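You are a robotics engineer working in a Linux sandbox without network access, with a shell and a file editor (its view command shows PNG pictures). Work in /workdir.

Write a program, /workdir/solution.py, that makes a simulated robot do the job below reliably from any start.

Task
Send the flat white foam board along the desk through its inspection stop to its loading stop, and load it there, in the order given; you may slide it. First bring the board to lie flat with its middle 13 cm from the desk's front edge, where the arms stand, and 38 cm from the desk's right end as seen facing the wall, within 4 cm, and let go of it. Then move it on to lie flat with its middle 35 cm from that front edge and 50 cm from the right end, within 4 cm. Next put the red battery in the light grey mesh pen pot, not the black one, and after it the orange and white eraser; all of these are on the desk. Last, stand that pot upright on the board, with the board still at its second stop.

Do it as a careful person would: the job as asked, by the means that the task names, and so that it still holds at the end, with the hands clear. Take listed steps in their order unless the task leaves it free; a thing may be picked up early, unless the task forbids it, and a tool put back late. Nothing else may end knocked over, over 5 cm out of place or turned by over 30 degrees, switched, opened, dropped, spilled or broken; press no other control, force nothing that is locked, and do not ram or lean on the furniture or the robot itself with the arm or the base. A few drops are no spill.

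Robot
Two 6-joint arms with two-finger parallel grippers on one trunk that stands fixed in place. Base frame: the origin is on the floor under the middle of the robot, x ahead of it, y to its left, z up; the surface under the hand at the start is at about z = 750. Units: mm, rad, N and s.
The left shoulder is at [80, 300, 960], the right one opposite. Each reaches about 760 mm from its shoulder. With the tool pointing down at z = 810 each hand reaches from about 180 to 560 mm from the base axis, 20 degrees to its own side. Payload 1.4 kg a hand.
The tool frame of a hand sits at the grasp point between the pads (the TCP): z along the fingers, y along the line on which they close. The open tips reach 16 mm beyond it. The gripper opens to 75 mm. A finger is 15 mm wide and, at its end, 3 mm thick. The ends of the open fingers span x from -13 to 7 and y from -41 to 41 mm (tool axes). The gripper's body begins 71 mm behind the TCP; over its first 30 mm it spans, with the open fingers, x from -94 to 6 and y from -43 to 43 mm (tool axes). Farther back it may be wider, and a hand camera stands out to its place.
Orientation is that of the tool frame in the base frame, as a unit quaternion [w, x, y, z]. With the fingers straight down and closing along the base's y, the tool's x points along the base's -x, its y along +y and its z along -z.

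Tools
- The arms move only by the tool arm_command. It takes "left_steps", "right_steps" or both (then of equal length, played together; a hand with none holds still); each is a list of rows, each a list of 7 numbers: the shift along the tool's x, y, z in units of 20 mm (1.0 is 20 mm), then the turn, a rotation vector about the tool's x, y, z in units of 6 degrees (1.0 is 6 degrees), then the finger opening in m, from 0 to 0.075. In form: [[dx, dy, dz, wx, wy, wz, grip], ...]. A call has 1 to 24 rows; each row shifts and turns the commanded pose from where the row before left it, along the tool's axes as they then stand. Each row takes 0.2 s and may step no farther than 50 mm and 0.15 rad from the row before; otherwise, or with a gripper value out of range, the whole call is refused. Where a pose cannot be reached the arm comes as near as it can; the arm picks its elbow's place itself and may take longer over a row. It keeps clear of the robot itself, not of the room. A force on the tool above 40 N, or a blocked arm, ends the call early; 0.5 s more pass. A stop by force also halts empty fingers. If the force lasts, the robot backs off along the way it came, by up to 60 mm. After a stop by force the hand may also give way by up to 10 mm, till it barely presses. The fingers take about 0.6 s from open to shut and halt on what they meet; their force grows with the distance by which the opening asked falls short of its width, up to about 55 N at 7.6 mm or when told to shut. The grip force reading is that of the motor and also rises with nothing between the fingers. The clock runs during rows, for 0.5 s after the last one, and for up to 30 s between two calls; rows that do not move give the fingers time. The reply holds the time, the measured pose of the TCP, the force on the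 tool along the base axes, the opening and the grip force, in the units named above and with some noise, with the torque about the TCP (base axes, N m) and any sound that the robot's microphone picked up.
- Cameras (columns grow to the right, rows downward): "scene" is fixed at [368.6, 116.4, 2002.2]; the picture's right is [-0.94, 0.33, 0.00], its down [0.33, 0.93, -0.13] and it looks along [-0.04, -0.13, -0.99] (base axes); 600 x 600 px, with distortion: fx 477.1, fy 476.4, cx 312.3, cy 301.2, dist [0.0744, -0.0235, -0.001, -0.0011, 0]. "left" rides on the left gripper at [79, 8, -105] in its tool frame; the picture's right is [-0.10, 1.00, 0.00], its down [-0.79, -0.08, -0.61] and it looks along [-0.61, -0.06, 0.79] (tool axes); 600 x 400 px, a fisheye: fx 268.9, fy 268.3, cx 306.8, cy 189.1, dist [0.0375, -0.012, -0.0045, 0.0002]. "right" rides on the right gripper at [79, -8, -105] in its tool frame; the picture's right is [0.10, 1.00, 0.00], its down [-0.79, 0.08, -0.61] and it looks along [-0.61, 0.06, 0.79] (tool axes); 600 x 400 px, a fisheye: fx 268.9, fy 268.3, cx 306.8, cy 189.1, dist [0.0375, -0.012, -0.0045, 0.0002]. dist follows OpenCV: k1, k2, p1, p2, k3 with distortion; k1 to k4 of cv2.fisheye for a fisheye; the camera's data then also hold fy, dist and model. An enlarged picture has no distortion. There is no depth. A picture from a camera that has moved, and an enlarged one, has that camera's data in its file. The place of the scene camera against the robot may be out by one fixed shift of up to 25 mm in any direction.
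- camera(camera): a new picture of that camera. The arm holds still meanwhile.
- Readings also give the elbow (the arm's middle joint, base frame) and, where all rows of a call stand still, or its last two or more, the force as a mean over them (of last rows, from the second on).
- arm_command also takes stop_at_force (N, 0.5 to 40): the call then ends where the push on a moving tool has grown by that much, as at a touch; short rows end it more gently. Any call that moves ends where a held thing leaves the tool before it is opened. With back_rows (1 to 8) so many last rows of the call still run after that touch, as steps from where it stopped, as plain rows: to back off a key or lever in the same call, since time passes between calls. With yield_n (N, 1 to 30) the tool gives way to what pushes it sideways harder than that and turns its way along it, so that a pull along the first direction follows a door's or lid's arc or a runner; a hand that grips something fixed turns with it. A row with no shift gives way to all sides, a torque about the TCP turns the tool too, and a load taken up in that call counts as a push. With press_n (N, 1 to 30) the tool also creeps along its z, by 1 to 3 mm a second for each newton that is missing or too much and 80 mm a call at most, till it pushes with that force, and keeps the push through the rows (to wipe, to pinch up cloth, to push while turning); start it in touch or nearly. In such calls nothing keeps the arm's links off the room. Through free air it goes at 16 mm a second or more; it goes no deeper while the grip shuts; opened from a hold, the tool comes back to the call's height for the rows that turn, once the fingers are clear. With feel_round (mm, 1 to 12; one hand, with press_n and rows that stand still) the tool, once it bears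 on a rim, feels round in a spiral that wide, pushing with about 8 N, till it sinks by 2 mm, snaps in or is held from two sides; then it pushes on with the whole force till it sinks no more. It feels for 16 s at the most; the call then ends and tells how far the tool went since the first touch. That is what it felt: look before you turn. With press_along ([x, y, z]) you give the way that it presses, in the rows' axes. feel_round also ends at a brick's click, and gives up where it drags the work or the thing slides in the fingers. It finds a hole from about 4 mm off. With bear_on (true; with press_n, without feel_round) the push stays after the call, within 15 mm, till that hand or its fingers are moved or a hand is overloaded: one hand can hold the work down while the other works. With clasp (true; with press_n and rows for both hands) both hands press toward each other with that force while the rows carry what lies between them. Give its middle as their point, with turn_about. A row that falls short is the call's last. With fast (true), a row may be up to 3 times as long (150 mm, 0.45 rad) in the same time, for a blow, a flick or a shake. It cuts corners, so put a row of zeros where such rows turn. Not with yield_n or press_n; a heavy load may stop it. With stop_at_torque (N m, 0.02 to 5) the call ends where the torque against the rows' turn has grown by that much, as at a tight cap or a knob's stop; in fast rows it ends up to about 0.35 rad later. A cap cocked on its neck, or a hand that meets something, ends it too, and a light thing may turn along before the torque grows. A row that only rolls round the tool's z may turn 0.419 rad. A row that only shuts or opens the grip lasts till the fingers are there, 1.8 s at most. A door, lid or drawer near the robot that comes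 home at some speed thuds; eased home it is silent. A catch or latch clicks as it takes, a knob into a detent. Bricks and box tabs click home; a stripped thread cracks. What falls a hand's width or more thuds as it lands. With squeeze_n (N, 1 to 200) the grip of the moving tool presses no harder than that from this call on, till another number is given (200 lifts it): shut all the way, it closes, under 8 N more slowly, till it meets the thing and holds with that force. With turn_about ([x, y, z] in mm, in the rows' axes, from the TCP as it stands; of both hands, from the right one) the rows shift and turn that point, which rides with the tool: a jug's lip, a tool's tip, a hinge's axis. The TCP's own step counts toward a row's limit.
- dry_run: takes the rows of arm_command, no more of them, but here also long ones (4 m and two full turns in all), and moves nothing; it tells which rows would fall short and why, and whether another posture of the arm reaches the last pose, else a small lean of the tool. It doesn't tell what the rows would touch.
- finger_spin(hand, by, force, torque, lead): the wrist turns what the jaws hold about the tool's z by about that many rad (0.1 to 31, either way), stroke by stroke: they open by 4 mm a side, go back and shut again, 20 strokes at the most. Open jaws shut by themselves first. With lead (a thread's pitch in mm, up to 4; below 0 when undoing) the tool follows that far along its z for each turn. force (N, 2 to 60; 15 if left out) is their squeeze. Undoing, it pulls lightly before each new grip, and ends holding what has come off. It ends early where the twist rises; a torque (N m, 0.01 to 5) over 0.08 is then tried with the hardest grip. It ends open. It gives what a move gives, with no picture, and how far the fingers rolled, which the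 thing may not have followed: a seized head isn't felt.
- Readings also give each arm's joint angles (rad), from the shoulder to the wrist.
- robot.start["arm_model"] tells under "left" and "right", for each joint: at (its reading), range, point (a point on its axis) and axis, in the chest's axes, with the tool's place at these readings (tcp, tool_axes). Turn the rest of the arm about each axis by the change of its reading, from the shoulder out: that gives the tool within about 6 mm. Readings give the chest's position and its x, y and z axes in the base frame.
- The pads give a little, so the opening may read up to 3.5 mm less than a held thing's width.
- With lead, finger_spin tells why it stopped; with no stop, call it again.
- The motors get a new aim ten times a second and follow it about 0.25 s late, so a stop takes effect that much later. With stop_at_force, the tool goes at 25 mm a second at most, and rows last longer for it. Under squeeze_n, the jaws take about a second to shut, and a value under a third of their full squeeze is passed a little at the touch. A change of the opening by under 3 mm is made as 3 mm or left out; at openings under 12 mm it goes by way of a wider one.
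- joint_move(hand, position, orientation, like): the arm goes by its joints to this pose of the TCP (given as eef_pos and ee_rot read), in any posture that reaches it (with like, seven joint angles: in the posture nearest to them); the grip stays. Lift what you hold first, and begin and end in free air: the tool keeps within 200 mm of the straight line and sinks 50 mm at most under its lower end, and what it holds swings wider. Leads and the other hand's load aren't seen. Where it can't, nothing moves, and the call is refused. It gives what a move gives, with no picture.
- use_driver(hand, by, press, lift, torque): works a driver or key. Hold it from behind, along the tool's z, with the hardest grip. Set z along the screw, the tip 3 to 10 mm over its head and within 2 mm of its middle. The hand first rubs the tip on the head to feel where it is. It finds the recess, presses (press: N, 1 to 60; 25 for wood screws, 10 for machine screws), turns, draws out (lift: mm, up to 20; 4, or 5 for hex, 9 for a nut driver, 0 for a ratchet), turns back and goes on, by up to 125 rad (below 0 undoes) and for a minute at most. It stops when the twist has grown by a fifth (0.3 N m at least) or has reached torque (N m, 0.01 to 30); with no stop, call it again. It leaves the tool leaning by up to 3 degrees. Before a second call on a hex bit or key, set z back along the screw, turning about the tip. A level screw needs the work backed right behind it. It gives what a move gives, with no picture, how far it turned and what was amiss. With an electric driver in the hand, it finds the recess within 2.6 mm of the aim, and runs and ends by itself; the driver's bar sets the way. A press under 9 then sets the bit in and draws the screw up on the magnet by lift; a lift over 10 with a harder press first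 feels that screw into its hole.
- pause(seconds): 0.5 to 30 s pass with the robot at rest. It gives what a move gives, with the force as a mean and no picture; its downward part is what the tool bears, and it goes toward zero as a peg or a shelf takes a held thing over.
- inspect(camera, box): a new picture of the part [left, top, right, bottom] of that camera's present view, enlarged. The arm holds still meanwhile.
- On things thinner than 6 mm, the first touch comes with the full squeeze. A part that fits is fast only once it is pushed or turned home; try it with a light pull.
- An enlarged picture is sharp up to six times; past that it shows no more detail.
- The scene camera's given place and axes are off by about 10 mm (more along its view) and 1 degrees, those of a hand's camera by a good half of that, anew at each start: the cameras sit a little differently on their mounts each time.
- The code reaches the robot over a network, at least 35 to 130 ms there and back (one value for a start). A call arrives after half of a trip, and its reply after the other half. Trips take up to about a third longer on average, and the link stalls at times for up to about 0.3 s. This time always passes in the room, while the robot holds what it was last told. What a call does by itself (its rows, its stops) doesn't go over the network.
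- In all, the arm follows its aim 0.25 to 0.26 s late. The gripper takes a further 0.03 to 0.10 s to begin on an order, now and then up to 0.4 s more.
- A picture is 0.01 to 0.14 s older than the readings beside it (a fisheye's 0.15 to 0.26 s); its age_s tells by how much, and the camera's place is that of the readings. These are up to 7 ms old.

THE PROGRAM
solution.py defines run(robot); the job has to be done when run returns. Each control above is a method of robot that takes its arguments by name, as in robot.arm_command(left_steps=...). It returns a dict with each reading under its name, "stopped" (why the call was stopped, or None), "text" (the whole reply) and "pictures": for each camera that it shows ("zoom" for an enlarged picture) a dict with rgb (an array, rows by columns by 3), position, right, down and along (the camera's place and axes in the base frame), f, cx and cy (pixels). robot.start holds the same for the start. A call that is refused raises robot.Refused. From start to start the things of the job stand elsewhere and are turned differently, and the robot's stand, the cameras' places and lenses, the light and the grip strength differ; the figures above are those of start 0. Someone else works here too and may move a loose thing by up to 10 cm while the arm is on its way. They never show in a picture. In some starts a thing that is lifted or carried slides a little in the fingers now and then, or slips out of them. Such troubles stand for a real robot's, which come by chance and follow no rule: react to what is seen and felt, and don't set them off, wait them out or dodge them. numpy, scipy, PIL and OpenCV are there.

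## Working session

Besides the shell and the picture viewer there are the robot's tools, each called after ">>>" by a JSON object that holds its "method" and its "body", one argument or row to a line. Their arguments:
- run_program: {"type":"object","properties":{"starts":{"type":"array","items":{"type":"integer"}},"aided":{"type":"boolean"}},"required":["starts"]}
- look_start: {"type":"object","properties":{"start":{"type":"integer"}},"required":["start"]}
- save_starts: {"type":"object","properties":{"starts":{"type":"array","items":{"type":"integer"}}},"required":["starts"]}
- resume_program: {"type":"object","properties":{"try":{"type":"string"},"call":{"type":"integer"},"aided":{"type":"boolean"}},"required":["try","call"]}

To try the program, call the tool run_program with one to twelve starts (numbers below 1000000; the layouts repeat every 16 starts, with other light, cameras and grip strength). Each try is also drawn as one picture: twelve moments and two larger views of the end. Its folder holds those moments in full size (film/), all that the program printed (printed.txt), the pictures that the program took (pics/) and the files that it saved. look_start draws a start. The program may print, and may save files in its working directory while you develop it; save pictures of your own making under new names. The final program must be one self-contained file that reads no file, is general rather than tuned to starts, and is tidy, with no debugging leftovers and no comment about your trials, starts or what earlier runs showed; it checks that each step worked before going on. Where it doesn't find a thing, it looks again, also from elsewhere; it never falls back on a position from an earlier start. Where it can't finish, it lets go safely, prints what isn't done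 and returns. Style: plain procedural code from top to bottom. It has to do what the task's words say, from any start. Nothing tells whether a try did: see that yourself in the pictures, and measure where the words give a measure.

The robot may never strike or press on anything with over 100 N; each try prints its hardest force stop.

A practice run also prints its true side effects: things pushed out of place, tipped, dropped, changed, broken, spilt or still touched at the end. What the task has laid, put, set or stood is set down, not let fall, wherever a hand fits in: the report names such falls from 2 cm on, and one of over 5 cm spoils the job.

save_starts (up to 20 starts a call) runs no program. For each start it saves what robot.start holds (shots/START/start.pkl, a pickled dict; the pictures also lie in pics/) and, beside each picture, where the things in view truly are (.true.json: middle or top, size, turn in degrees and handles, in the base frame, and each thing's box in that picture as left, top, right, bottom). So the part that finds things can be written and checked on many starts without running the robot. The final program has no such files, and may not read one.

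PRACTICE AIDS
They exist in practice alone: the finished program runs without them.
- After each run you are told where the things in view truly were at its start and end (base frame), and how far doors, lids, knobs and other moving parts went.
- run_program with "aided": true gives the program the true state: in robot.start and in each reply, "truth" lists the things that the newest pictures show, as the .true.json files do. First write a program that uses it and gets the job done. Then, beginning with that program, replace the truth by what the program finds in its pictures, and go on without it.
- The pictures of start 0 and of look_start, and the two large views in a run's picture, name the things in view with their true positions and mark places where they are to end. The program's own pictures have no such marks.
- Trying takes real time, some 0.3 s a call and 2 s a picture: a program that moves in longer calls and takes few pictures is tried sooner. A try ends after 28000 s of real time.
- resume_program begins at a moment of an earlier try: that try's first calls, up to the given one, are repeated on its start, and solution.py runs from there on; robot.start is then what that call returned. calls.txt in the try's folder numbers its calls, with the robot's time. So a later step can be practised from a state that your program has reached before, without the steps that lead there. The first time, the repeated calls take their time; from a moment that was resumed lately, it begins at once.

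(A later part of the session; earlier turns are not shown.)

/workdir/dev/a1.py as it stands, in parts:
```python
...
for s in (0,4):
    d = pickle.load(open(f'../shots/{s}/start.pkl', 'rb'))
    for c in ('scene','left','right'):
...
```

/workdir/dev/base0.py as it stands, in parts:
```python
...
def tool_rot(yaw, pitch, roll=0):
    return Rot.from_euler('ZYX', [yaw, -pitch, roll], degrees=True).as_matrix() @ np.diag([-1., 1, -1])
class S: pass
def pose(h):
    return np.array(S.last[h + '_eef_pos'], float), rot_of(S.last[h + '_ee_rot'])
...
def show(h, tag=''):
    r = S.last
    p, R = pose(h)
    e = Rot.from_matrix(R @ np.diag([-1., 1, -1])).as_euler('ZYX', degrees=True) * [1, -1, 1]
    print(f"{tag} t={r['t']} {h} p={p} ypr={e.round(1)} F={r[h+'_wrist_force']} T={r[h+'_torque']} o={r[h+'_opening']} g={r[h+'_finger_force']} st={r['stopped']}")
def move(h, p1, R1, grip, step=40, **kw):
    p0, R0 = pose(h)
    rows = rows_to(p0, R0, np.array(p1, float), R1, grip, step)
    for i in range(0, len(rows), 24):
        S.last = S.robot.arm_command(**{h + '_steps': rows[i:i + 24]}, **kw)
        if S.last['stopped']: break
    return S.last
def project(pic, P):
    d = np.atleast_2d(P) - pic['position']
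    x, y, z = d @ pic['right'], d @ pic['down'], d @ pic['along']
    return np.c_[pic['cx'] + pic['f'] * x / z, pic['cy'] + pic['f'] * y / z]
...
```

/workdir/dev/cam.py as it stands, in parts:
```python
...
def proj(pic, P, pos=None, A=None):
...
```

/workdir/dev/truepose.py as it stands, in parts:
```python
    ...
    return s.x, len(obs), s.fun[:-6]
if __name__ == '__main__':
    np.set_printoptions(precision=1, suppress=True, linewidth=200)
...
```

```bash
cd /workdir; head -62 runs/006_start0/printed.txt | cut -c1-210
```

```text
above t=2.2 right p=[ 367.  -383.1  828.7] ypr=[ 9.7 24.6 -0. ] F=[2.0, -0.9, -1.8] T=[-0.04, 0.1, -0.04] o=4.0 g=0.1 st=None
down t=3.0 right p=[ 371.1 -383.7  829.5] ypr=[10.  25.5 -0.5] F=[1.0, -1.0, 1.0] T=[-0.06, 0.09, 0.04] o=4.0 g=0.1 st=None
down t=3.8 right p=[ 371.8 -384.   825.5] ypr=[10.2 25.7 -0.7] F=[-0.2, -0.1, 1.6] T=[-0.02, 0.07, 0.03] o=4.0 g=0.2 st=None
down t=4.5 right p=[ 372.  -384.1  820.7] ypr=[10.2 25.7 -0.7] F=[-0.9, -1.5, 1.4] T=[0.0, 0.05, 0.0] o=4.0 g=0.0 st=None
down t=5.3 right p=[ 372.  -384.2  815.9] ypr=[10.2 25.6 -0.7] F=[0.2, -0.1, 1.0] T=[-0.04, 0.06, 0.0] o=4.0 g=0.1 st=None
down t=6.1 right p=[ 370.8 -383.7  811.2] ypr=[10.2 25.6 -0.7] F=[0.3, -0.3, 1.7] T=[-0.06, 0.08, 0.03] o=4.0 g=0.1 st=None
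down t=6.9 right p=[ 371.9 -384.3  806.7] ypr=[10.2 25.6 -0.7] F=[-0.1, -0.7, 1.7] T=[-0.02, 0.06, 0.02] o=4.0 g=0.0 st=None
down t=7.7 right p=[ 372.3 -383.9  801.7] ypr=[10.2 25.6 -0.7] F=[-0.7, -1.7, 1.9] T=[-0.04, 0.11, 0.0] o=4.0 g=0.1 st=None
down t=8.5 right p=[ 372.  -383.9  796.9] ypr=[10.2 25.7 -0.7] F=[-1.2, -0.1, 3.3] T=[0.05, 0.12, 0.01] o=4.0 g=0.0 st=None
down t=9.3 right p=[ 371.5 -383.7  793.3] ypr=[10.1 25.8 -0.6] F=[-2.2, -0.5, 2.0] T=[-0.01, 0.04, 0.02] o=4.0 g=0.1 st=None
down t=10.1 right p=[ 372.3 -383.9  790.2] ypr=[10.  26.  -0.7] F=[-4.2, 0.7, 6.3] T=[0.02, 0.12, 0.05] o=4.0 g=0.1 st=None
down t=10.8 right p=[ 372.4 -384.1  788.3] ypr=[10.2 26.  -0.8] F=[-2.2, -0.8, 8.6] T=[0.03, 0.14, 0.01] o=4.0 g=0.6 st=None
drag t=13.4 right p=[ 380.1 -249.2  788.7] ypr=[10.2 29.1 -1.7] F=[0.2, -2.8, 1.0] T=[-0.01, -0.1, 0.09] o=4.0 g=0.1 st=None
(array([ 378., -249.,  762.]), -20.0, 0)
up t=14.4 right p=[ 368.2 -248.4  838. ] ypr=[10.1 25.4 -0.5] F=[-0.1, -0.7, -3.8] T=[-0.01, -0.11, -0.02] o=4.0 g=0.0 st=None
(array([ 377., -248.,  764.]), -20.0, 0)
above t=16.2 right p=[ 377.  -247.5  820.1] ypr=[15.1 29.8  0.2] F=[-0.2, 1.2, 1.9] T=[-0.04, 0.03, -0.05] o=4.0 g=0.1 st=None
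touch t=18.2 right p=[ 376.3 -246.5  792.1] ypr=[15.3 30.1  0. ] F=[1.3, 0.0, -0.4] T=[-0.01, 0.03, 0.0] o=4.0 g=0.0 st=stopped in row 4 (right hand): the force on the tool changed by as much as was asked; the 
t: 18.2
left_eef_pos: [398.4, 296.8, 885.2]
left_ee_rot: [0.004, 0.006, 1.0, -0.003]
left_wrist_force: [-0.9, -0.4, -0.2]
left_torque: [-0.05, -0.03, -0.03]
left_opening: 74.9
left_finger_force: 0.1
left_joint angles: [0.009, 0.464, 0.0, 1.628, 1.04, 1.566, -0.003]
left_elbow: [198.1, 299.0, 1196.0]
drag t=20.0 right p=[ 451.3 -203.7  788.6] ypr=[15.4 32.3 -0.1] F=[-5.6, -2.2, 4.7] T=[0.07, -0.09, 0.09] o=4.0 g=0.1 st=None
(array([ 444., -212.,  762.]), -20.0, 0)
drag t=21.8 right p=[ 521.8 -161.9  787.2] ypr=[15.4 33.  -0.3] F=[-8.4, -2.8, 8.1] T=[0.06, -0.05, 0.07] o=4.0 g=0.1 st=None
(array([ 515., -170.,  762.]), -21.0, 0)
drag t=23.6 right p=[ 591.4 -118.6  787.4] ypr=[15.3 33.5 -0.2] F=[-9.5, -4.4, 6.9] T=[0.04, -0.05, 0.06] o=4.0 g=0.1 st=None
(array([ 584., -127.,  762.]), -21.0, 0)
up t=24.6 right p=[ 557.7 -119.5  811.2] ypr=[15.4 28.9 -0.1] F=[4.5, 1.2, -1.5] T=[0.0, -0.06, 0.06] o=4.0 g=0.1 st=None
(array([ 574., -127.,  764.]), -21.0, 0)
 t=28.1 right p=[ 298.5 -399.2  952. ] ypr=[-20.1  20.2   0.4] F=[1.6, -1.1, 1.7] T=[0.05, 0.05, -0.01] o=4.0 g=0.1 st=None
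 t=31.9 left p=[420.9 242.6 898.2] ypr=[74.8 10.   0.3] F=[0.6, 0.4, -1.1] T=[-0.05, -0.02, -0.05] o=50.0 g=0.1 st=None
above t=33.9 left p=[422.8 242.2 799.2] ypr=[75.1 10.3 -0.1] F=[-0.5, 0.9, 1.3] T=[-0.07, 0.02, -0.01] o=50.0 g=0.0 st=None
touch t=36.2 left p=[422.2 242.1 771.5] ypr=[75.1 10.2 -0.1] F=[0.5, 0.3, 0.4] T=[0.01, 0.05, 0.0] o=50.0 g=0.1 st=stopped in row 4 (left hand): the force on the tool changed by as much as was asked; the comman
shut t=39.8 left p=[422.1 242.2 771.5] ypr=[75.1 10.2 -0.1] F=[-1.9, 0.3, 0.8] T=[0.01, 0.04, 0.02] o=0.0 g=10.0 st=None
lift t=41.3 left p=[420.4 243.4 913.5] ypr=[74.9 10.1  0.9] F=[-1.9, 1.1, -2.2] T=[0.01, -0.02, 0.01] o=0.0 g=10.4 st=None
(array([320., 227., 757.]), 53.0, 46)
over t=46.1 left p=[373.7  29.3 900.1] ypr=[-34.9  22.1  -0.2] F=[-1.4, 2.2, 0.2] T=[0.03, 0.07, 0.04] o=0.0 g=10.0 st=None
in t=49.8 left p=[378.6  24.8 830.5] ypr=[-35.3  22.8  -0.1] F=[-1.2, 1.9, 3.0] T=[0.03, -0.07, 0.03] o=0.0 g=10.5 st=None
(array([320., 227., 757.]), 53.0, 46) (array([374.,  30., 799.]), -116.0, 0)
open t=50.9 left p=[377.2  25.6 828.2] ypr=[-35.3  22.8  -0.2] F=[-0.7, -0.6, 1.7] T=[0.07, 0.0, 0.06] o=7.9 g=0.1 st=None
(array([320., 227., 757.]), 53.0, 46) (array([378.,  31., 799.]), -114.0, 0)
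lift t=52.2 left p=[374.   28.1 905.4] ypr=[-35.6  21.3  -0. ] F=[-1.0, 2.8, -2.6] T=[-0.07, -0.03, -0.03] o=7.9 g=0.1 st=None
(array([320., 227., 757.]), 53.0, 46) (array([378.,  31., 799.]), -114.0, 0)
 t=55.2 left p=[294.4 250.7 899.4] ypr=[18.3  9.4 -0.1] F=[-0.2, 0.1, -0.8] T=[-0.01, 0.0, -0.07] o=50.0 g=0.2 st=None
above t=57.2 left p=[296.3 253.  797.9] ypr=[18.  10.1  0. ] F=[-0.7, -0.6, 3.0] T=[0.01, 0.07, 0.06] o=50.0 g=0.0 st=None
touch t=59.4 left p=[294.5 253.3 770.9] ypr=[17.9 10.2  0. ] F=[-0.7, 0.1, -0.1] T=[-0.02, 0.01, 0.03] o=50.0 g=0.0 st=stopped in row 4 (left hand): the force on the tool changed by as much as was asked; the co
shut t=62.4 left p=[295.1 253.3 771.1] ypr=[17.9 10.3 -0.2] F=[1.0, -1.4, -0.5] T=[-0.03, 0.05, 0.0] o=21.6 g=16.1 st=None
lift t=65.0 left p=[292.4 254.5 919.7] ypr=[17.9  9.6  0.2] F=[-1.5, 0.8, 0.9] T=[-0.01, 0.02, 0.02] o=0.0 g=42.5 st=stopped in row 4 (left hand): the held thing left the tool; the commanded pose is now the mea
(array([278., 228., 756.]), -70.0, 180)
over t=67.9 left p=[378.2  30.9 898.1] ypr=[-35.   21.7   0.3] F=[-4.2, 2.8, -1.2] T=[0.01, 0.01, 0.03] o=0.0 g=42.5 st=None
in t=71.9 left p=[381.5  27.5 829.6] ypr=[-35.2  21.8   0.2] F=[0.3, 0.2, -1.1] T=[0.04, -0.01, 0.02] o=0.0 g=42.2 st=stopped in row 8 (left hand): the force on the tool changed by as much as was asked; the com
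(array([278., 228., 756.]), -70.0, 180) (array([381.,  30., 799.]), -115.0, 0)
open t=73.2 left p=[381.   27.2 829.4] ypr=[-35.5  21.7   0. ] F=[0.6, -0.8, -0.7] T=[-0.02, 0.0, -0.03] o=7.9 g=0.0 st=None
(array([278., 228., 756.]), -70.0, 180) (array([382.,  31., 799.]), -114.0, 0)
lift t=74.4 left p=[379.7  29.2 914.1] ypr=[-35.7  20.8   0.2] F=[0.2, -0.1, -2.5] T=[-0.05, -0.07, -0.03] o=7.9 g=0.0 st=None
(array([278., 228., 756.]), -70.0, 180) (array([382.,  31., 799.]), -114.0, 0)
```

View /workdir/runs/006_start0/film.png

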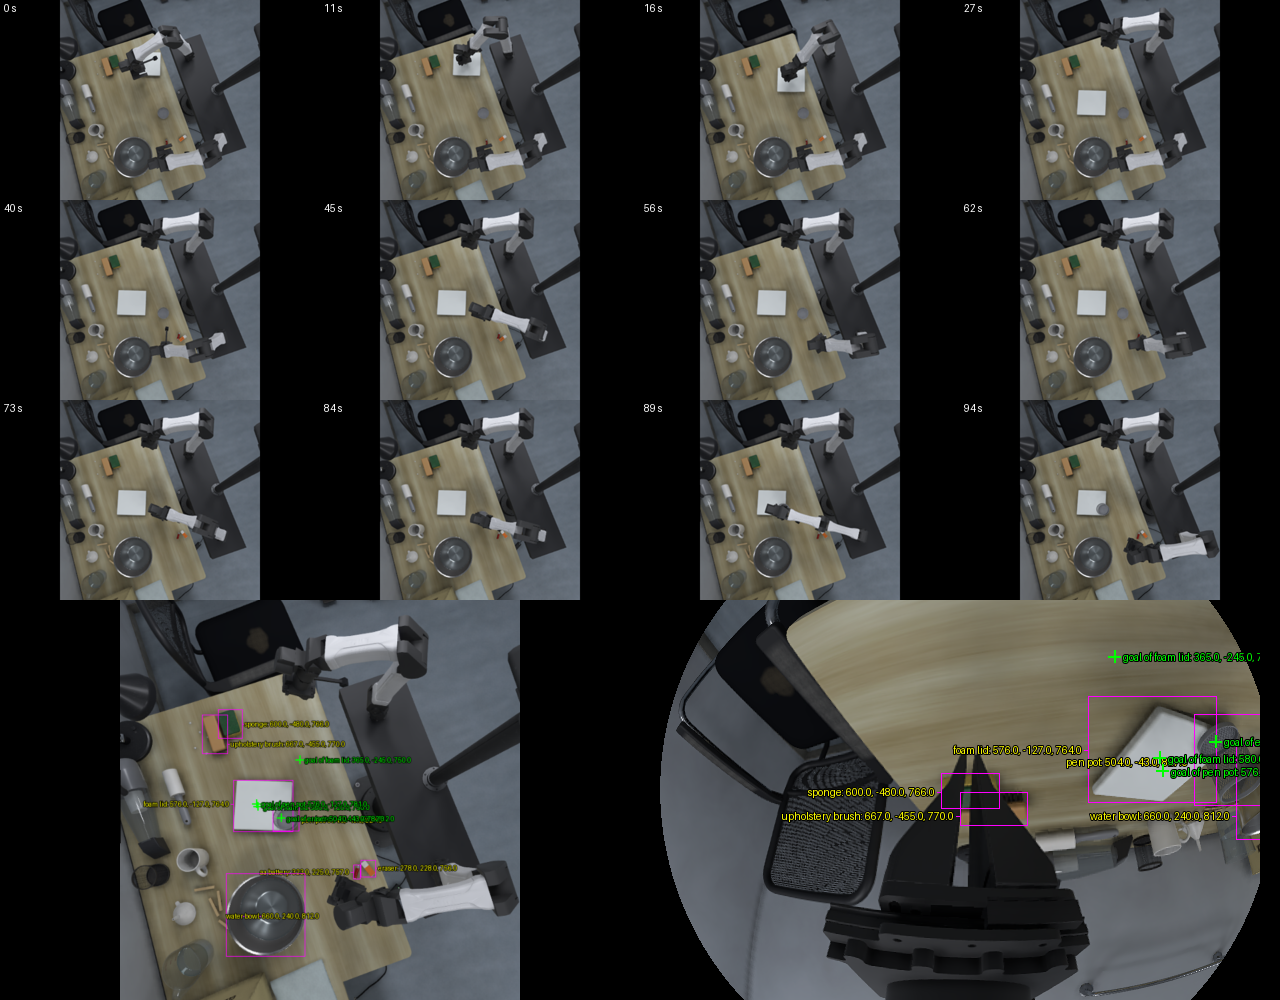

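```bash
cd /workdir; cat > dev/mont.py <<'EOF'
import sys, cv2, numpy as np
def mont(files, out, cols=3, w=450):
    ims = []
    for f in files:
        im = cv2.imread(f); im = cv2.resize(im, (w, int(im.shape[0] * w / im.shape[1])), interpolation=cv2.INTER_AREA)
        cv2.putText(im, '/'.join(f.split('/')[-3:]).replace('pics/','')[:-4], (3, 14), 0, .45, (0, 255, 255), 1); ims.append(im)
    H = max(i.shape[0] for i in ims)
    ims = [np.pad(i, ((0, H - i.shape[0]), (0, 0), (0, 0))) for i in ims]
    while len(ims) % cols: ims.append(ims[0] * 0)
    cv2.imwrite(out, np.vstack([np.hstack(ims[i:i + cols]) for i in range(0, len(ims), cols)]))
if __name__ == '__main__':
    mont(sys.argv[3:], '/tmp/m.png', int(sys.argv[1]), int(sys.argv[2]))
EOF
ls runs/006_start0/pics/*left.png | tr '\n' ' '; python3 dev/mont.py 3 450 $(ls runs/006_start0/pics/*left.png | sed -n '2,5p;8,9p;14,16p')
```

```text
runs/006_start0/pics/000_left.png runs/006_start0/pics/035_left.png runs/006_start0/pics/039_left.png runs/006_start0/pics/044_left.png runs/006_start0/pics/046_left.png runs/006_start0/pics/049_left.png runs/006_start0/pics/051_left.png runs/006_start0/pics/057_left.png runs/006_start0/pics/061_left.png runs/006_start0/pics/066_left.png runs/006_start0/pics/068_left.png runs/006_start0/pics/071_left.png runs/006_start0/pics/073_left.png runs/006_start0/pics/076_left.png runs/006_start0/pics/082_left.png runs/006_start0/pics/084_left.png 
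```

View /tmp/m.png

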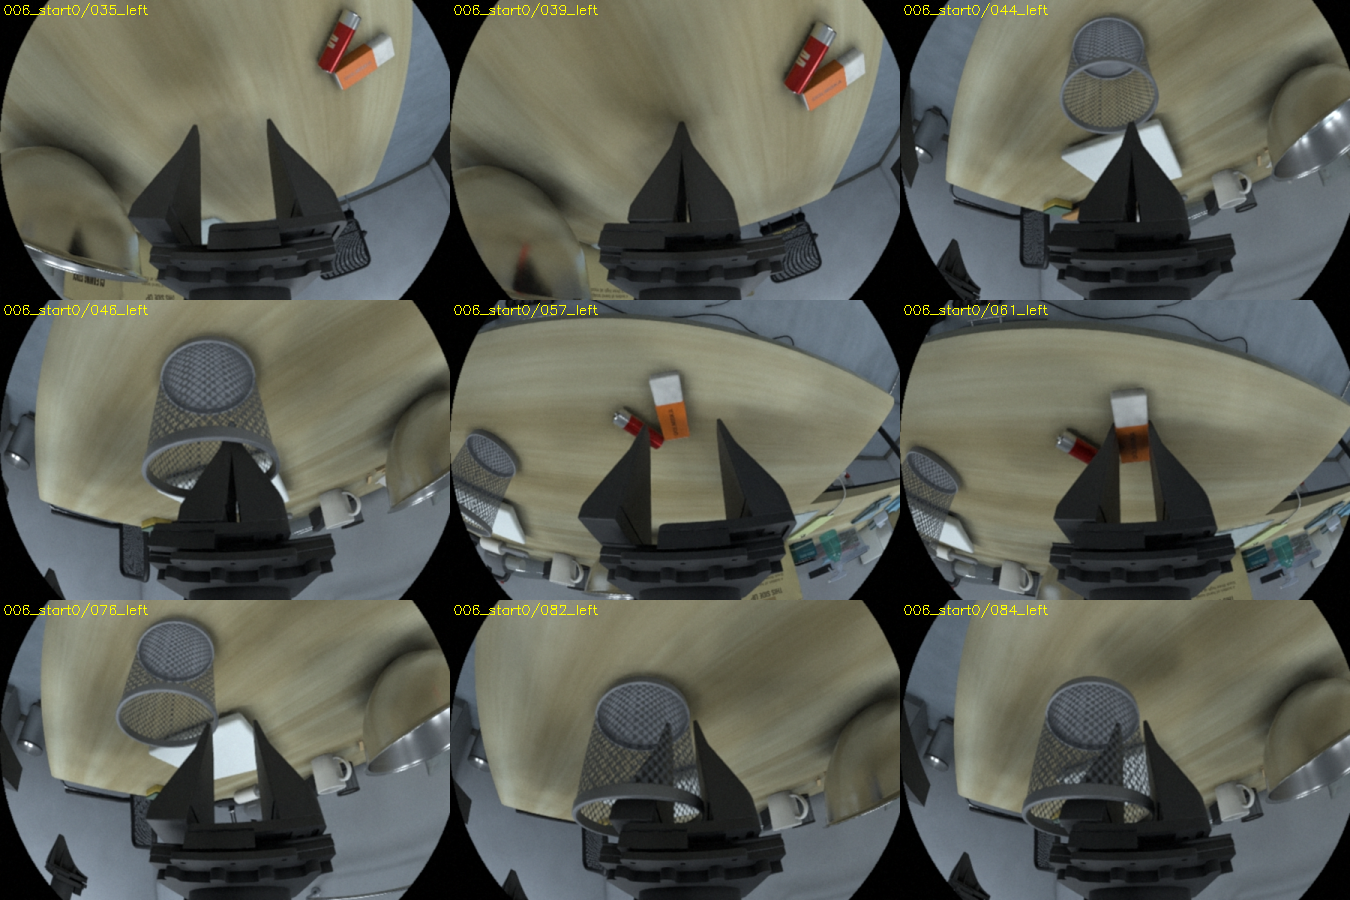

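```bash
cd /workdir/dev && cat > e4.py <<'EOF'
def tr(n):
    t = [t for t in S.last['truth'] if t['name'] == n and 'centre' in t][0]
    return np.array(t['centre']), t['yaw'], t['tilt']
def go(h, p, R, g, tag='', n=2, **kw):
    for i in range(n):
        move(h, p, R, g, **kw)
        if S.last['stopped'] or np.linalg.norm(pose(h)[0] - p) < 3: break
    if tag: show(h, tag)
def rel(h, d, g, tag='', step=40, **kw):
    p, R = pose(h); move(h, p + d, R, g, step, **kw); show(h, tag)
def run(robot):
    S.robot = robot; S.last = robot.start
    h = 'left'
    for name, zz in (('aa battery', 870), ('eraser', 835)):
      for attempt in range(3):
        c, yaw, _ = tr(name); yaw = (yaw + 90) % 180 - 90
        R = tool_rot(yaw, 10)
        go(h, [c[0], c[1], 900], R, 50); go(h, [c[0], c[1], 810], R, 50)
        if np.linalg.norm(tr(name)[0] - c) > 5: print('moved', c, tr(name)); rel(h, [0,0,90], 50); continue
        rel(h, [0, 0, -60], 50, 'touch', 10, stop_at_force=7)
        S.last = robot.arm_command(left_steps=[[0, 0, 0, 0, 0, 0, 0]]); show(h, 'shut')
        rel(h, [0, 0, 150], 0, 'lift'); print(tr(name))
        if S.last['left_opening'] < 5: continue
        c = tr('pen pot')[0]
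        R = tool_rot(np.degrees(np.arctan2(c[1] - 300, c[0] - 60)), 22)
        c = c - 6 * np.r_[R[:2, 2], 0] / np.linalg.norm(R[:2, 2])
        go(h, [c[0], c[1], 910], R, 0, 'over')
        robot.camera(camera=h)
        rel(h, [0, 0, zz - 910], 0, 'in', 10, stop_at_force=5); print(tr(name), tr('pen pot'))
        robot.camera(camera=h)
        o = S.last['left_opening'] + 8
        S.last = robot.arm_command(left_steps=[[0, 0, 0, 0, 0, 0, o / 1000]] * 2); print(tr(name), tr('pen pot'))
        rel(h, [0, 0, 90], o, 'lift'); print(tr(name), tr('pen pot'))
        robot.camera(camera=h)
        break
    go(h, [300, 450, 950], tool_rot(30, 20), 30)
    u, v = project(robot.start['pictures']['scene'], tr('pen pot')[0])[0]
    robot.inspect(camera='scene', box=[int(u - 50), int(v - 50), int(u + 50), int(v + 50)])
EOF
cat base0.py e4.py > ../solution.py
```

```text
(no output)
```

>>> {"method": "run_program", "body": {
  "starts": [3,9],
  "aided": true
}}

```text
start 3: the program ran to its end; ended at 42 s after 36 calls; force stops 0; side effects: none; picture: runs/007_start3/film.png
truly, at the start (base frame, mm): foam lid middle [505.0, -252.0, 764.0], turned -167.0 degrees; desk front strip top [415.0, 25.0, 750.0], turned -90.0 degrees; wide desk top top [720.0, -20.0, 750.0], turned -90.0 degrees; aa battery middle [331.0, 401.0, 757.0], turned 30.0 degrees; pen pot top [417.0, 151.0, 754.0], turned 51.0 degrees; eraser middle [340.0, 250.0, 756.0], turned -168.0 degrees; pen pot middle [417.0, 151.0, 799.0], turned 51.0 degrees; sponge middle [650.0, -430.0, 766.0]; water bowl middle [710.0, 290.0, 812.0], turned -90.0 degrees; upholstery brush middle [717.0, -405.0, 770.0], turned -90.0 degrees; white dry wipe middle [690.0, 614.0, 752.0], its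 own corners [[585.0, 689.0, 751.0], [587.0, 689.0, 752.0], [786.0, 699.0, 751.0], [782.0, 700.0, 751.0]], 52% lying open
truly, at the end (base frame, mm): foam lid middle [505.0, -252.0, 764.0], turned -167.0 degrees; desk front strip top [415.0, 25.0, 750.0], turned -90.0 degrees; wide desk top top [720.0, -20.0, 750.0], turned -90.0 degrees; aa battery middle [427.0, 167.0, 761.0], turned -28.0 degrees; pen pot top [418.0, 150.0, 754.0], turned 51.0 degrees; eraser middle [414.0, 145.0, 765.0], turned 145.0 degrees; pen pot middle [418.0, 150.0, 799.0], turned 51.0 degrees; sponge middle [650.0, -430.0, 766.0]; upholstery brush middle [717.0, -405.0, 770.0], turned -90.0 degrees
e
touch t=11.4 left p=[400.3 453.9 766.5] ypr=[28.8  9.5  0.2] F=[0.0, 0.2, 0.4] T=[-0.03, 0.06, 0.01] o=50.2 g=0.1 st=stopped in row 6 (left hand): the force on the tool changed by as much as was asked; the commanded pose now lies on the row's line, as far along as the tool got
shut t=12.6 left p=[401.3 454.3 766.2] ypr=[28.7  9.9  0.1] F=[-0.2, 0.2, 0.6] T=[-0.04, 0.02, -0.04] o=12.9 g=56.6 st=None
lift t=13.9 left p=[399.  453.2 908. ] ypr=[28.9  8.9  0.2] F=[-0.7, -0.6, -4.0] T=[0.03, -0.1, 0.06] o=12.9 g=56.8 st=None
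(array([397., 455., 899.]), 26.0, 70)
over t=16.8 left p=[411.6 154.1 909.7] ypr=[-22.7  21.8   0.3] F=[-3.1, 1.7, -0.2] T=[-0.01, 0.04, 0.0] o=12.9 g=57.3 st=None
in t=19.0 left p=[417.5 151.5 874.2] ypr=[-22.9  22.8   0.3] F=[0.4, 0.9, 2.1] T=[-0.01, 0.06, -0.01] o=12.9 g=57.4 st=None
(array([419., 149., 867.]), -26.0, 69) (array([417., 151., 799.]), 51.0, 0)
(array([421., 148., 761.]), -26.0, 68) (array([417., 151., 799.]), 52.0, 0)
lift t=21.4 left p=[415.9 151.4 953.4] ypr=[-22.9  21.6   0.1] F=[-4.3, 1.9, -3.5] T=[-0.05, -0.04, 0.02] o=20.9 g=0.0 st=None
(array([421., 148., 761.]), -26.0, 68) (array([417., 151., 799.]), 52.0, 0)
touch t=28.7 left p=[338.4 251.  765.9] ypr=[11.8  9.6  0.4] F=[-1.8, 0.0, 0.8] T=[-0.05, -0.07, -0.03] o=50.2 g=0.1 st=stopped in row 6 (left hand): the force on the tool changed by as much as was asked; the commanded pose now lies on the row's line, as far along as the tool got
shut t=29.8 left p=[337.9 251.2 765.8] ypr=[11.8  9.5  0.5] F=[1.0, 0.7, 0.1] T=[-0.02, 0.07, -0.04] o=21.3 g=57.1 st=None
lift t=31.1 left p=[334.9 252.3 910.3] ypr=[11.7  8.8  0.8] F=[-0.9, 1.5, -3.7] T=[-0.04, -0.08, -0.03] o=21.3 g=56.7 st=None
(array([335., 251., 901.]), -169.0, 1)
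over t=33.6 left p=[413.8 152.8 912.7] ypr=[-22.6  22.6  -0.1] F=[-1.3, 1.3, 0.6] T=[0.05, 0.01, 0.02] o=21.3 g=57.4 st=None
in t=37.1 left p=[417.3 151.2 854.6] ypr=[-22.7  23.    0. ] F=[-0.6, 0.6, 0.5] T=[-0.02, -0.04, 0.06] o=21.3 g=56.6 st=stopped in row 8 (left hand): the force on the tool changed by as much as was asked; the commanded pose now lies on the row's line, as far along as the tool got
(array([421., 148., 847.]), 156.0, 14) (array([417., 151., 799.]), 52.0, 0)
(array([414., 145., 765.]), 145.0, 90) (array([418., 150., 799.]), 51.0, 0)
lift t=39.5 left p=[414.7 152.3 937.1] ypr=[-22.9  21.6   0.1] F=[0.7, 0.7, -4.3] T=[-0.01, -0.05, 0.03] o=29.3 g=0.1 st=None
(array([414., 145., 765.]), 145.0, 90) (array([418., 150., 799.]), 51.0, 0)

start 9: the program ran to its end; ended at 49 s after 38 calls; force stops 0; side effects: none; picture: runs/007_start9/film.png
truly, at the start (base frame, mm): foam lid middle [413.0, -430.0, 764.0], turned -110.0 degrees; desk front strip top [365.0, -25.0, 750.0], turned -90.0 degrees; wide desk top top [670.0, -70.0, 750.0], turned -90.0 degrees; aa battery middle [307.0, 333.0, 757.0], turned -79.0 degrees; pen pot top [411.0, 162.0, 754.0], turned -80.0 degrees; eraser middle [309.0, 202.0, 756.0], turned -70.0 degrees; pen pot middle [411.0, 162.0, 799.0], turned -80.0 degrees; water bowl middle [660.0, 240.0, 812.0], turned -90.0 degrees; sponge middle [600.0, -480.0, 766.0]; upholstery brush middle [667.0, -455.0, 770.0], turned -90.0 degrees; white dry wipe middle [640.0, 564.0, 752.0], its own corners [[535.0, 639.0, 751.0], [537.0, 639.0, 752.0], [736.0, 649.0, 751.0], [732.0, 650.0, 751.0]], 52% lying open
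truly, at the end (base frame, mm): foam lid middle [413.0, -430.0, 764.0], turned -110.0 degrees; desk front strip top [365.0, -25.0, 750.0], turned -90.0 degrees; wide desk top top [670.0, -70.0, 750.0], turned -90.0 degrees; aa battery middle [420.0, 178.0, 761.0], turned -11.0 degrees; pen pot top [421.0, 162.0, 754.0], turned -77.0 degrees; eraser middle [420.0, 156.0, 760.0], turned -17.0 degrees; pen pot middle [421.0, 162.0, 799.0], turned -77.0 degrees; sponge middle [600.0, -480.0, 766.0]; upholstery brush middle [667.0, -455.0, 770.0], turned -90.0 degrees; white dry wipe middle [640.0, 564.0, 752.0], its own corners [[535.0, 639.0, 751.0], [537.0, 639.0, 752.0], [736.0, 649.0, 751.0], [732.0, 650.0, 751.0]], 52% lying open; water bowl middle [660.0, 240.0, 812.0], turned -90.0 degrees
truly, parts that move: peg leg turns from 0 (shut) to 11 (open) degrees: -0 at the start, -0 to -0 on the way, -0 at the end; peg leg turns from 0 (shut) to 11 (open) degrees: -0 at the start, -0 to -0 on the way, -0 at the end; peg leg turns from 0 (shut) to 11 (open) degrees: -0 at the start, -0 to -0 on the way, -0 at the end
ft p=[408.2 163.2 912.9] ypr=[-21.5  22.5  -0.1] F=[-0.9, 1.2, 0.7] T=[0.05, 0.07, -0.01] o=13.0 g=58.4 st=None
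in t=15.9 left p=[409.5 162.3 875.6] ypr=[-21.5  22.9   0. ] F=[0.5, 0.0, 1.6] T=[0.0, 0.06, -0.07] o=13.0 g=58.0 st=None
(array([411., 168., 862.]), -25.0, 13) (array([411., 162., 799.]), -80.0, 0)
(array([406., 170., 761.]), -25.0, 5) (array([411., 162., 799.]), -80.0, 0)
lift t=18.4 left p=[409.4 161.8 953.9] ypr=[-21.6  21.5  -0.1] F=[-0.5, 0.8, -2.6] T=[-0.03, -0.11, -0.06] o=21.1 g=0.1 st=None
(array([406., 170., 761.]), -25.0, 5) (array([411., 162., 799.]), -80.0, 0)
touch t=25.4 left p=[308.4 201.  792.6] ypr=[-70.4  10.   -0.1] F=[0.3, 1.0, -0.9] T=[0.0, -0.03, 0.02] o=49.9 g=0.0 st=stopped in row 3 (left hand): the force on the tool changed by as much as was asked; the commanded pose now lies on the row's line, as far along as the tool got
shut t=26.6 left p=[308.3 200.7 792.6] ypr=[-70.4  10.   -0.1] F=[0.7, 0.3, -1.7] T=[0.01, -0.01, 0.04] o=0.0 g=42.0 st=None
lift t=28.1 left p=[306.  203.8 939.8] ypr=[-70.4   9.8  -0.2] F=[-0.5, 0.1, -3.0] T=[-0.03, -0.05, 0.01] o=0.0 g=42.5 st=None
(array([309., 202., 756.]), -70.0, 0)
touch t=34.2 left p=[308.2 201.  767.1] ypr=[-69.9   9.7  -0.3] F=[0.7, -0.1, 0.1] T=[0.09, 0.07, -0.04] o=49.4 g=0.1 st=stopped in row 6 (left hand): the force on the tool changed by as much as was asked; the commanded pose now lies on the row's line, as far along as the tool got
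shut t=35.2 left p=[308.  201.4 767.2] ypr=[-69.9   9.7  -0.3] F=[0.2, -0.7, 0.8] T=[-0.01, -0.05, 0.0] o=21.1 g=58.2 st=None
lift t=36.6 left p=[306.9 202.9 913.1] ypr=[-69.9   9.1  -0.9] F=[0.7, 1.0, -3.8] T=[-0.08, -0.08, 0.01] o=21.1 g=57.7 st=None
(array([311., 204., 901.]), -73.0, 1)
over t=39.6 left p=[414.6 163.1 910.8] ypr=[-21.   22.4  -0.1] F=[-6.2, 2.1, -1.5] T=[-0.04, 0.04, -0.05] o=21.1 g=58.1 st=None
in t=43.0 left p=[418.5 162.8 859. ] ypr=[-20.7  23.1  -0.1] F=[0.5, -1.6, 0.3] T=[-0.02, -0.06, 0.0] o=21.1 g=57.9 st=stopped in row 7 (left hand): the force on the tool changed by as much as was asked; the commanded pose now lies on the row's line, as far along as the tool got
(array([424., 165., 846.]), -24.0, 14) (array([421., 162., 799.]), -77.0, 1)
(array([420., 156., 760.]), -17.0, 0) (array([421., 162., 799.]), -77.0, 0)
lift t=45.3 left p=[417.6 163.4 942.9] ypr=[-20.5  21.8  -0.2] F=[-1.5, 1.5, -3.9] T=[-0.05, -0.08, -0.01] o=29.0 g=0.2 st=None
(array([420., 156., 760.]), -17.0, 0) (array([421., 162., 799.]), -77.0, 0)
```

>>> {"method": "save_starts", "body": {
  "starts": [20,21,22,23,24,25,26,27,28,29,30,31,32,33,34,35,36,37,38,39]
}}

```text
shots/20: start.pkl, pics/000_scene.true.json, pics/000_right.true.json, pics/000_left.true.json
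shots/21: start.pkl, pics/000_scene.true.json, pics/000_right.true.json, pics/000_left.true.json
shots/22: start.pkl, pics/000_scene.true.json, pics/000_right.true.json, pics/000_left.true.json
shots/23: start.pkl, pics/000_scene.true.json, pics/000_right.true.json, pics/000_left.true.json
shots/24: start.pkl, pics/000_scene.true.json, pics/000_right.true.json, pics/000_left.true.json
shots/25: start.pkl, pics/000_scene.true.json, pics/000_right.true.json, pics/000_left.true.json
shots/26: start.pkl, pics/000_scene.true.json, pics/000_right.true.json, pics/000_left.true.json
shots/27: start.pkl, pics/000_scene.true.json, pics/000_right.true.json, pics/000_left.true.json
shots/28: start.pkl, pics/000_scene.true.json, pics/000_right.true.json, pics/000_left.true.json
shots/29: start.pkl, pics/000_scene.true.json, pics/000_right.true.json, pics/000_left.true.json
shots/30: start.pkl, pics/000_scene.true.json, pics/000_right.true.json, pics/000_left.true.json
shots/31: start.pkl, pics/000_scene.true.json, pics/000_right.true.json, pics/000_left.true.json
shots/32: start.pkl, pics/000_scene.true.json, pics/000_right.true.json, pics/000_left.true.json
shots/33: start.pkl, pics/000_scene.true.json, pics/000_right.true.json, pics/000_left.true.json
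shots/34: start.pkl, pics/000_scene.true.json, pics/000_right.true.json, pics/000_left.true.json
shots/35: start.pkl, pics/000_scene.true.json, pics/000_right.true.json, pics/000_left.true.json
shots/36: start.pkl, pics/000_scene.true.json, pics/000_right.true.json, pics/000_left.true.json
shots/37: start.pkl, pics/000_scene.true.json, pics/000_right.true.json, pics/000_left.true.json
shots/38: start.pkl, pics/000_scene.true.json, pics/000_right.true.json, pics/000_left.true.json
shots/39: start.pkl, pics/000_scene.true.json, pics/000_right.true.json, pics/000_left.true.json
```

>>> {"method": "save_starts", "body": {
  "starts": [40,41,42,43,44,45,46,47,48,49,50,51,52,53,54,55,56,57,58,59]
}}

```text
shots/40: start.pkl, pics/000_scene.true.json, pics/000_right.true.json, pics/000_left.true.json
shots/41: start.pkl, pics/000_scene.true.json, pics/000_right.true.json, pics/000_left.true.json
shots/42: start.pkl, pics/000_scene.true.json, pics/000_right.true.json, pics/000_left.true.json
shots/43: start.pkl, pics/000_scene.true.json, pics/000_right.true.json, pics/000_left.true.json
shots/44: start.pkl, pics/000_scene.true.json, pics/000_right.true.json, pics/000_left.true.json
shots/45: start.pkl, pics/000_scene.true.json, pics/000_right.true.json, pics/000_left.true.json
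shots/46: start.pkl, pics/000_scene.true.json, pics/000_right.true.json, pics/000_left.true.json
shots/47: start.pkl, pics/000_scene.true.json, pics/000_right.true.json, pics/000_left.true.json
shots/48: start.pkl, pics/000_scene.true.json, pics/000_right.true.json, pics/000_left.true.json
shots/49: start.pkl, pics/000_scene.true.json, pics/000_right.true.json, pics/000_left.true.json
shots/50: start.pkl, pics/000_scene.true.json, pics/000_right.true.json, pics/000_left.true.json
shots/51: start.pkl, pics/000_scene.true.json, pics/000_right.true.json, pics/000_left.true.json
shots/52: start.pkl, pics/000_scene.true.json, pics/000_right.true.json, pics/000_left.true.json
shots/53: start.pkl, pics/000_scene.true.json, pics/000_right.true.json, pics/000_left.true.json
shots/54: start.pkl, pics/000_scene.true.json, pics/000_right.true.json, pics/000_left.true.json
shots/55: start.pkl, pics/000_scene.true.json, pics/000_right.true.json, pics/000_left.true.json
shots/56: start.pkl, pics/000_scene.true.json, pics/000_right.true.json, pics/000_left.true.json
shots/57: start.pkl, pics/000_scene.true.json, pics/000_right.true.json, pics/000_left.true.json
shots/58: start.pkl, pics/000_scene.true.json, pics/000_right.true.json, pics/000_left.true.json
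shots/59: start.pkl, pics/000_scene.true.json, pics/000_right.true.json, pics/000_left.true.json
```

>>> {"method": "save_starts", "body": {
  "starts": [60,61,62,63,64,65,66,67,68,69,70,71,72,73,74,75,76,77,78,79]
}}

```text
shots/60: start.pkl, pics/000_scene.true.json, pics/000_right.true.json, pics/000_left.true.json
shots/61: start.pkl, pics/000_scene.true.json, pics/000_right.true.json, pics/000_left.true.json
shots/62: start.pkl, pics/000_scene.true.json, pics/000_right.true.json, pics/000_left.true.json
shots/63: start.pkl, pics/000_scene.true.json, pics/000_right.true.json, pics/000_left.true.json
shots/64: start.pkl, pics/000_scene.true.json, pics/000_right.true.json, pics/000_left.true.json
shots/65: start.pkl, pics/000_scene.true.json, pics/000_right.true.json, pics/000_left.true.json
shots/66: start.pkl, pics/000_scene.true.json, pics/000_right.true.json, pics/000_left.true.json
shots/67: start.pkl, pics/000_scene.true.json, pics/000_right.true.json, pics/000_left.true.json
shots/68: start.pkl, pics/000_scene.true.json, pics/000_right.true.json, pics/000_left.true.json
shots/69: start.pkl, pics/000_scene.true.json, pics/000_right.true.json, pics/000_left.true.json
shots/70: start.pkl, pics/000_scene.true.json, pics/000_right.true.json, pics/000_left.true.json
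shots/71: start.pkl, pics/000_scene.true.json, pics/000_right.true.json, pics/000_left.true.json
shots/72: start.pkl, pics/000_scene.true.json, pics/000_right.true.json, pics/000_left.true.json
shots/73: start.pkl, pics/000_scene.true.json, pics/000_right.true.json, pics/000_left.true.json
shots/74: start.pkl, pics/000_scene.true.json, pics/000_right.true.json, pics/000_left.true.json
shots/75: start.pkl, pics/000_scene.true.json, pics/000_right.true.json, pics/000_left.true.json
shots/76: start.pkl, pics/000_scene.true.json, pics/000_right.true.json, pics/000_left.true.json
shots/77: start.pkl, pics/000_scene.true.json, pics/000_right.true.json, pics/000_left.true.json
shots/78: start.pkl, pics/000_scene.true.json, pics/000_right.true.json, pics/000_left.true.json
shots/79: start.pkl, pics/000_scene.true.json, pics/000_right.true.json, pics/000_left.true.json
```

```bash
cd /workdir/dev; cat > a2.py <<'EOF'
from cam import *
ims=[]
for s in range(20,80):
    d = pickle.load(open(f'../shots/{s}/start.pkl', 'rb')); pic=d['pictures']['scene']
    T={t['name']:t for t in json.load(open(f'../shots/{s}/pics/000_scene.true.json'))['things']}
    x0,y0=T['desk front strip']['top'][:2]
    y,x=np.meshgrid(y0+700-np.arange(200)*7.2,x0+650-np.arange(120)*7.2)
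    uv=proj(pic,np.c_[x.ravel(),y.ravel(),x.ravel()*0+750]).reshape(120,200,2).astype('f4')
    o=cv2.remap(pic['rgb'],uv[...,0],uv[...,1],1)[...,::-1].copy(); cv2.putText(o,str(s),(2,115),0,.4,(0,255,255)); ims.append(o)
cv2.imwrite('/tmp/m.png',np.vstack([np.hstack(ims[i:i+6]) for i in range(0,60,6)]))
EOF
python3 a2.py
```

```text
(no output)
```

View /tmp/m.png

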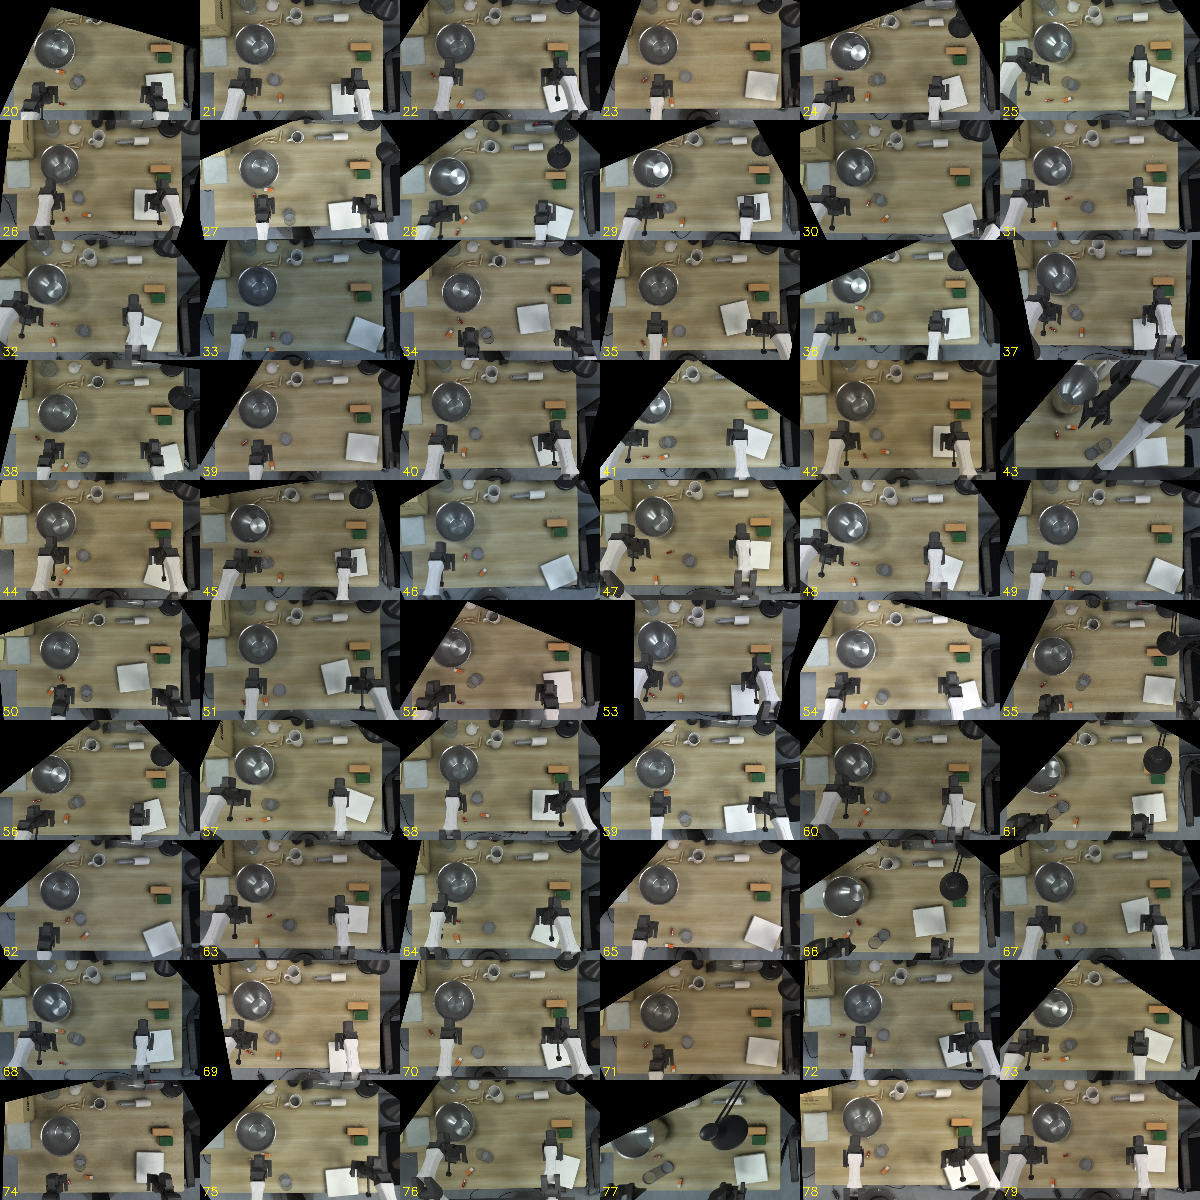

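```bash
cd /workdir/dev; python3 -c "
import pickle,numpy as np
for s in range(80):
    d=pickle.load(open(f'../shots/{s}/start.pkl','rb')); p=d['pictures']['scene']
    t=np.degrees(np.arccos(-p['along'][2]))
    if t>22 or p['position'][2]<1850: print(s,p['position'],round(t),p['f'],p['rgb'].shape)
    if np.abs(np.array(d['right_eef_pos'])-[397,-301,885]).max()>15 or np.abs(np.array(d['left_eef_pos'])-[397,301,885]).max()>15: print('   arms',s,d['left_eef_pos'],d['right_eef_pos'],d['right_ee_rot'])
print({(pickle.load(open(f'../shots/{s}/start.pkl','rb'))['pictures']['left']['rgb'].shape,pickle.load(open(f'../shots/{s}/start.pkl','rb'))['pictures']['left']['model']) for s in range(80)})
"; python3 mont.py 3 450 ../shots/{43,66,77,33,52,61}/pics/000_scene.png
```

```text
   arms 1 [396.9, 300.0, 885.8] [259.3, -593.7, 885.9] [-0.002, 0.002, 1.0, -0.008]
   arms 7 [394.0, 300.2, 890.3] [337.8, -524.8, 886.8] [0.001, 0.0, 1.0, -0.007]
   arms 17 [396.5, 297.6, 885.0] [261.4, -592.7, 885.0] [0.004, 0.002, 1.0, -0.003]
   arms 23 [394.0, 300.4, 890.1] [337.5, -524.9, 886.7] [0.001, 0.001, 1.0, -0.007]
27 [ 874.2  233.9 2284.6] 23 602.6 (600, 600, 3)
   arms 30 [398.4, 303.1, 886.3] [273.0, -585.1, 883.0] [-0.006, 0.001, 1.0, -0.003]
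   arms 33 [396.8, 300.2, 885.8] [259.5, -593.7, 885.9] [-0.002, 0.002, 1.0, -0.008]
34 [ 931.3  431.  2238.2] 24 615.2 (600, 600, 3)
   arms 39 [393.8, 302.5, 890.4] [337.7, -524.8, 886.7] [0.001, 0.001, 1.0, -0.007]
43 [-278.4 1035.7 1702.4] 50 788.7 (600, 600, 3)
   arms 46 [398.7, 300.2, 885.9] [273.9, -584.7, 882.3] [-0.003, 0.001, 1.0, -0.001]
   arms 49 [396.5, 303.0, 885.8] [259.3, -593.7, 885.9] [-0.002, 0.002, 1.0, -0.008]
50 [ 831.3  165.9 1946.4] 23 468.2 (600, 600, 3)
   arms 55 [393.9, 301.6, 890.4] [337.5, -524.8, 886.6] [0.001, 0.001, 1.0, -0.007]
61 [ 932.8 -416.2 1791.1] 27 511.3 (600, 600, 3)
   arms 62 [398.2, 300.0, 885.8] [274.0, -584.6, 882.3] [-0.003, 0.001, 1.0, -0.001]
   arms 65 [396.8, 300.3, 885.7] [259.4, -593.8, 885.8] [-0.002, 0.002, 1.0, -0.008]
66 [ 944.4 -475.9 1741. ] 31 481.1 (600, 600, 3)
   arms 71 [394.1, 300.9, 890.2] [337.3, -524.8, 886.6] [0.001, 0.001, 1.0, -0.007]
74 [ 920.3   94.7 1921.1] 25 480.1 (600, 600, 3)
77 [ 990.  -687.2 1522.3] 43 526.4 (600, 600, 3)
{((400, 600, 3), 'fisheye')}
```

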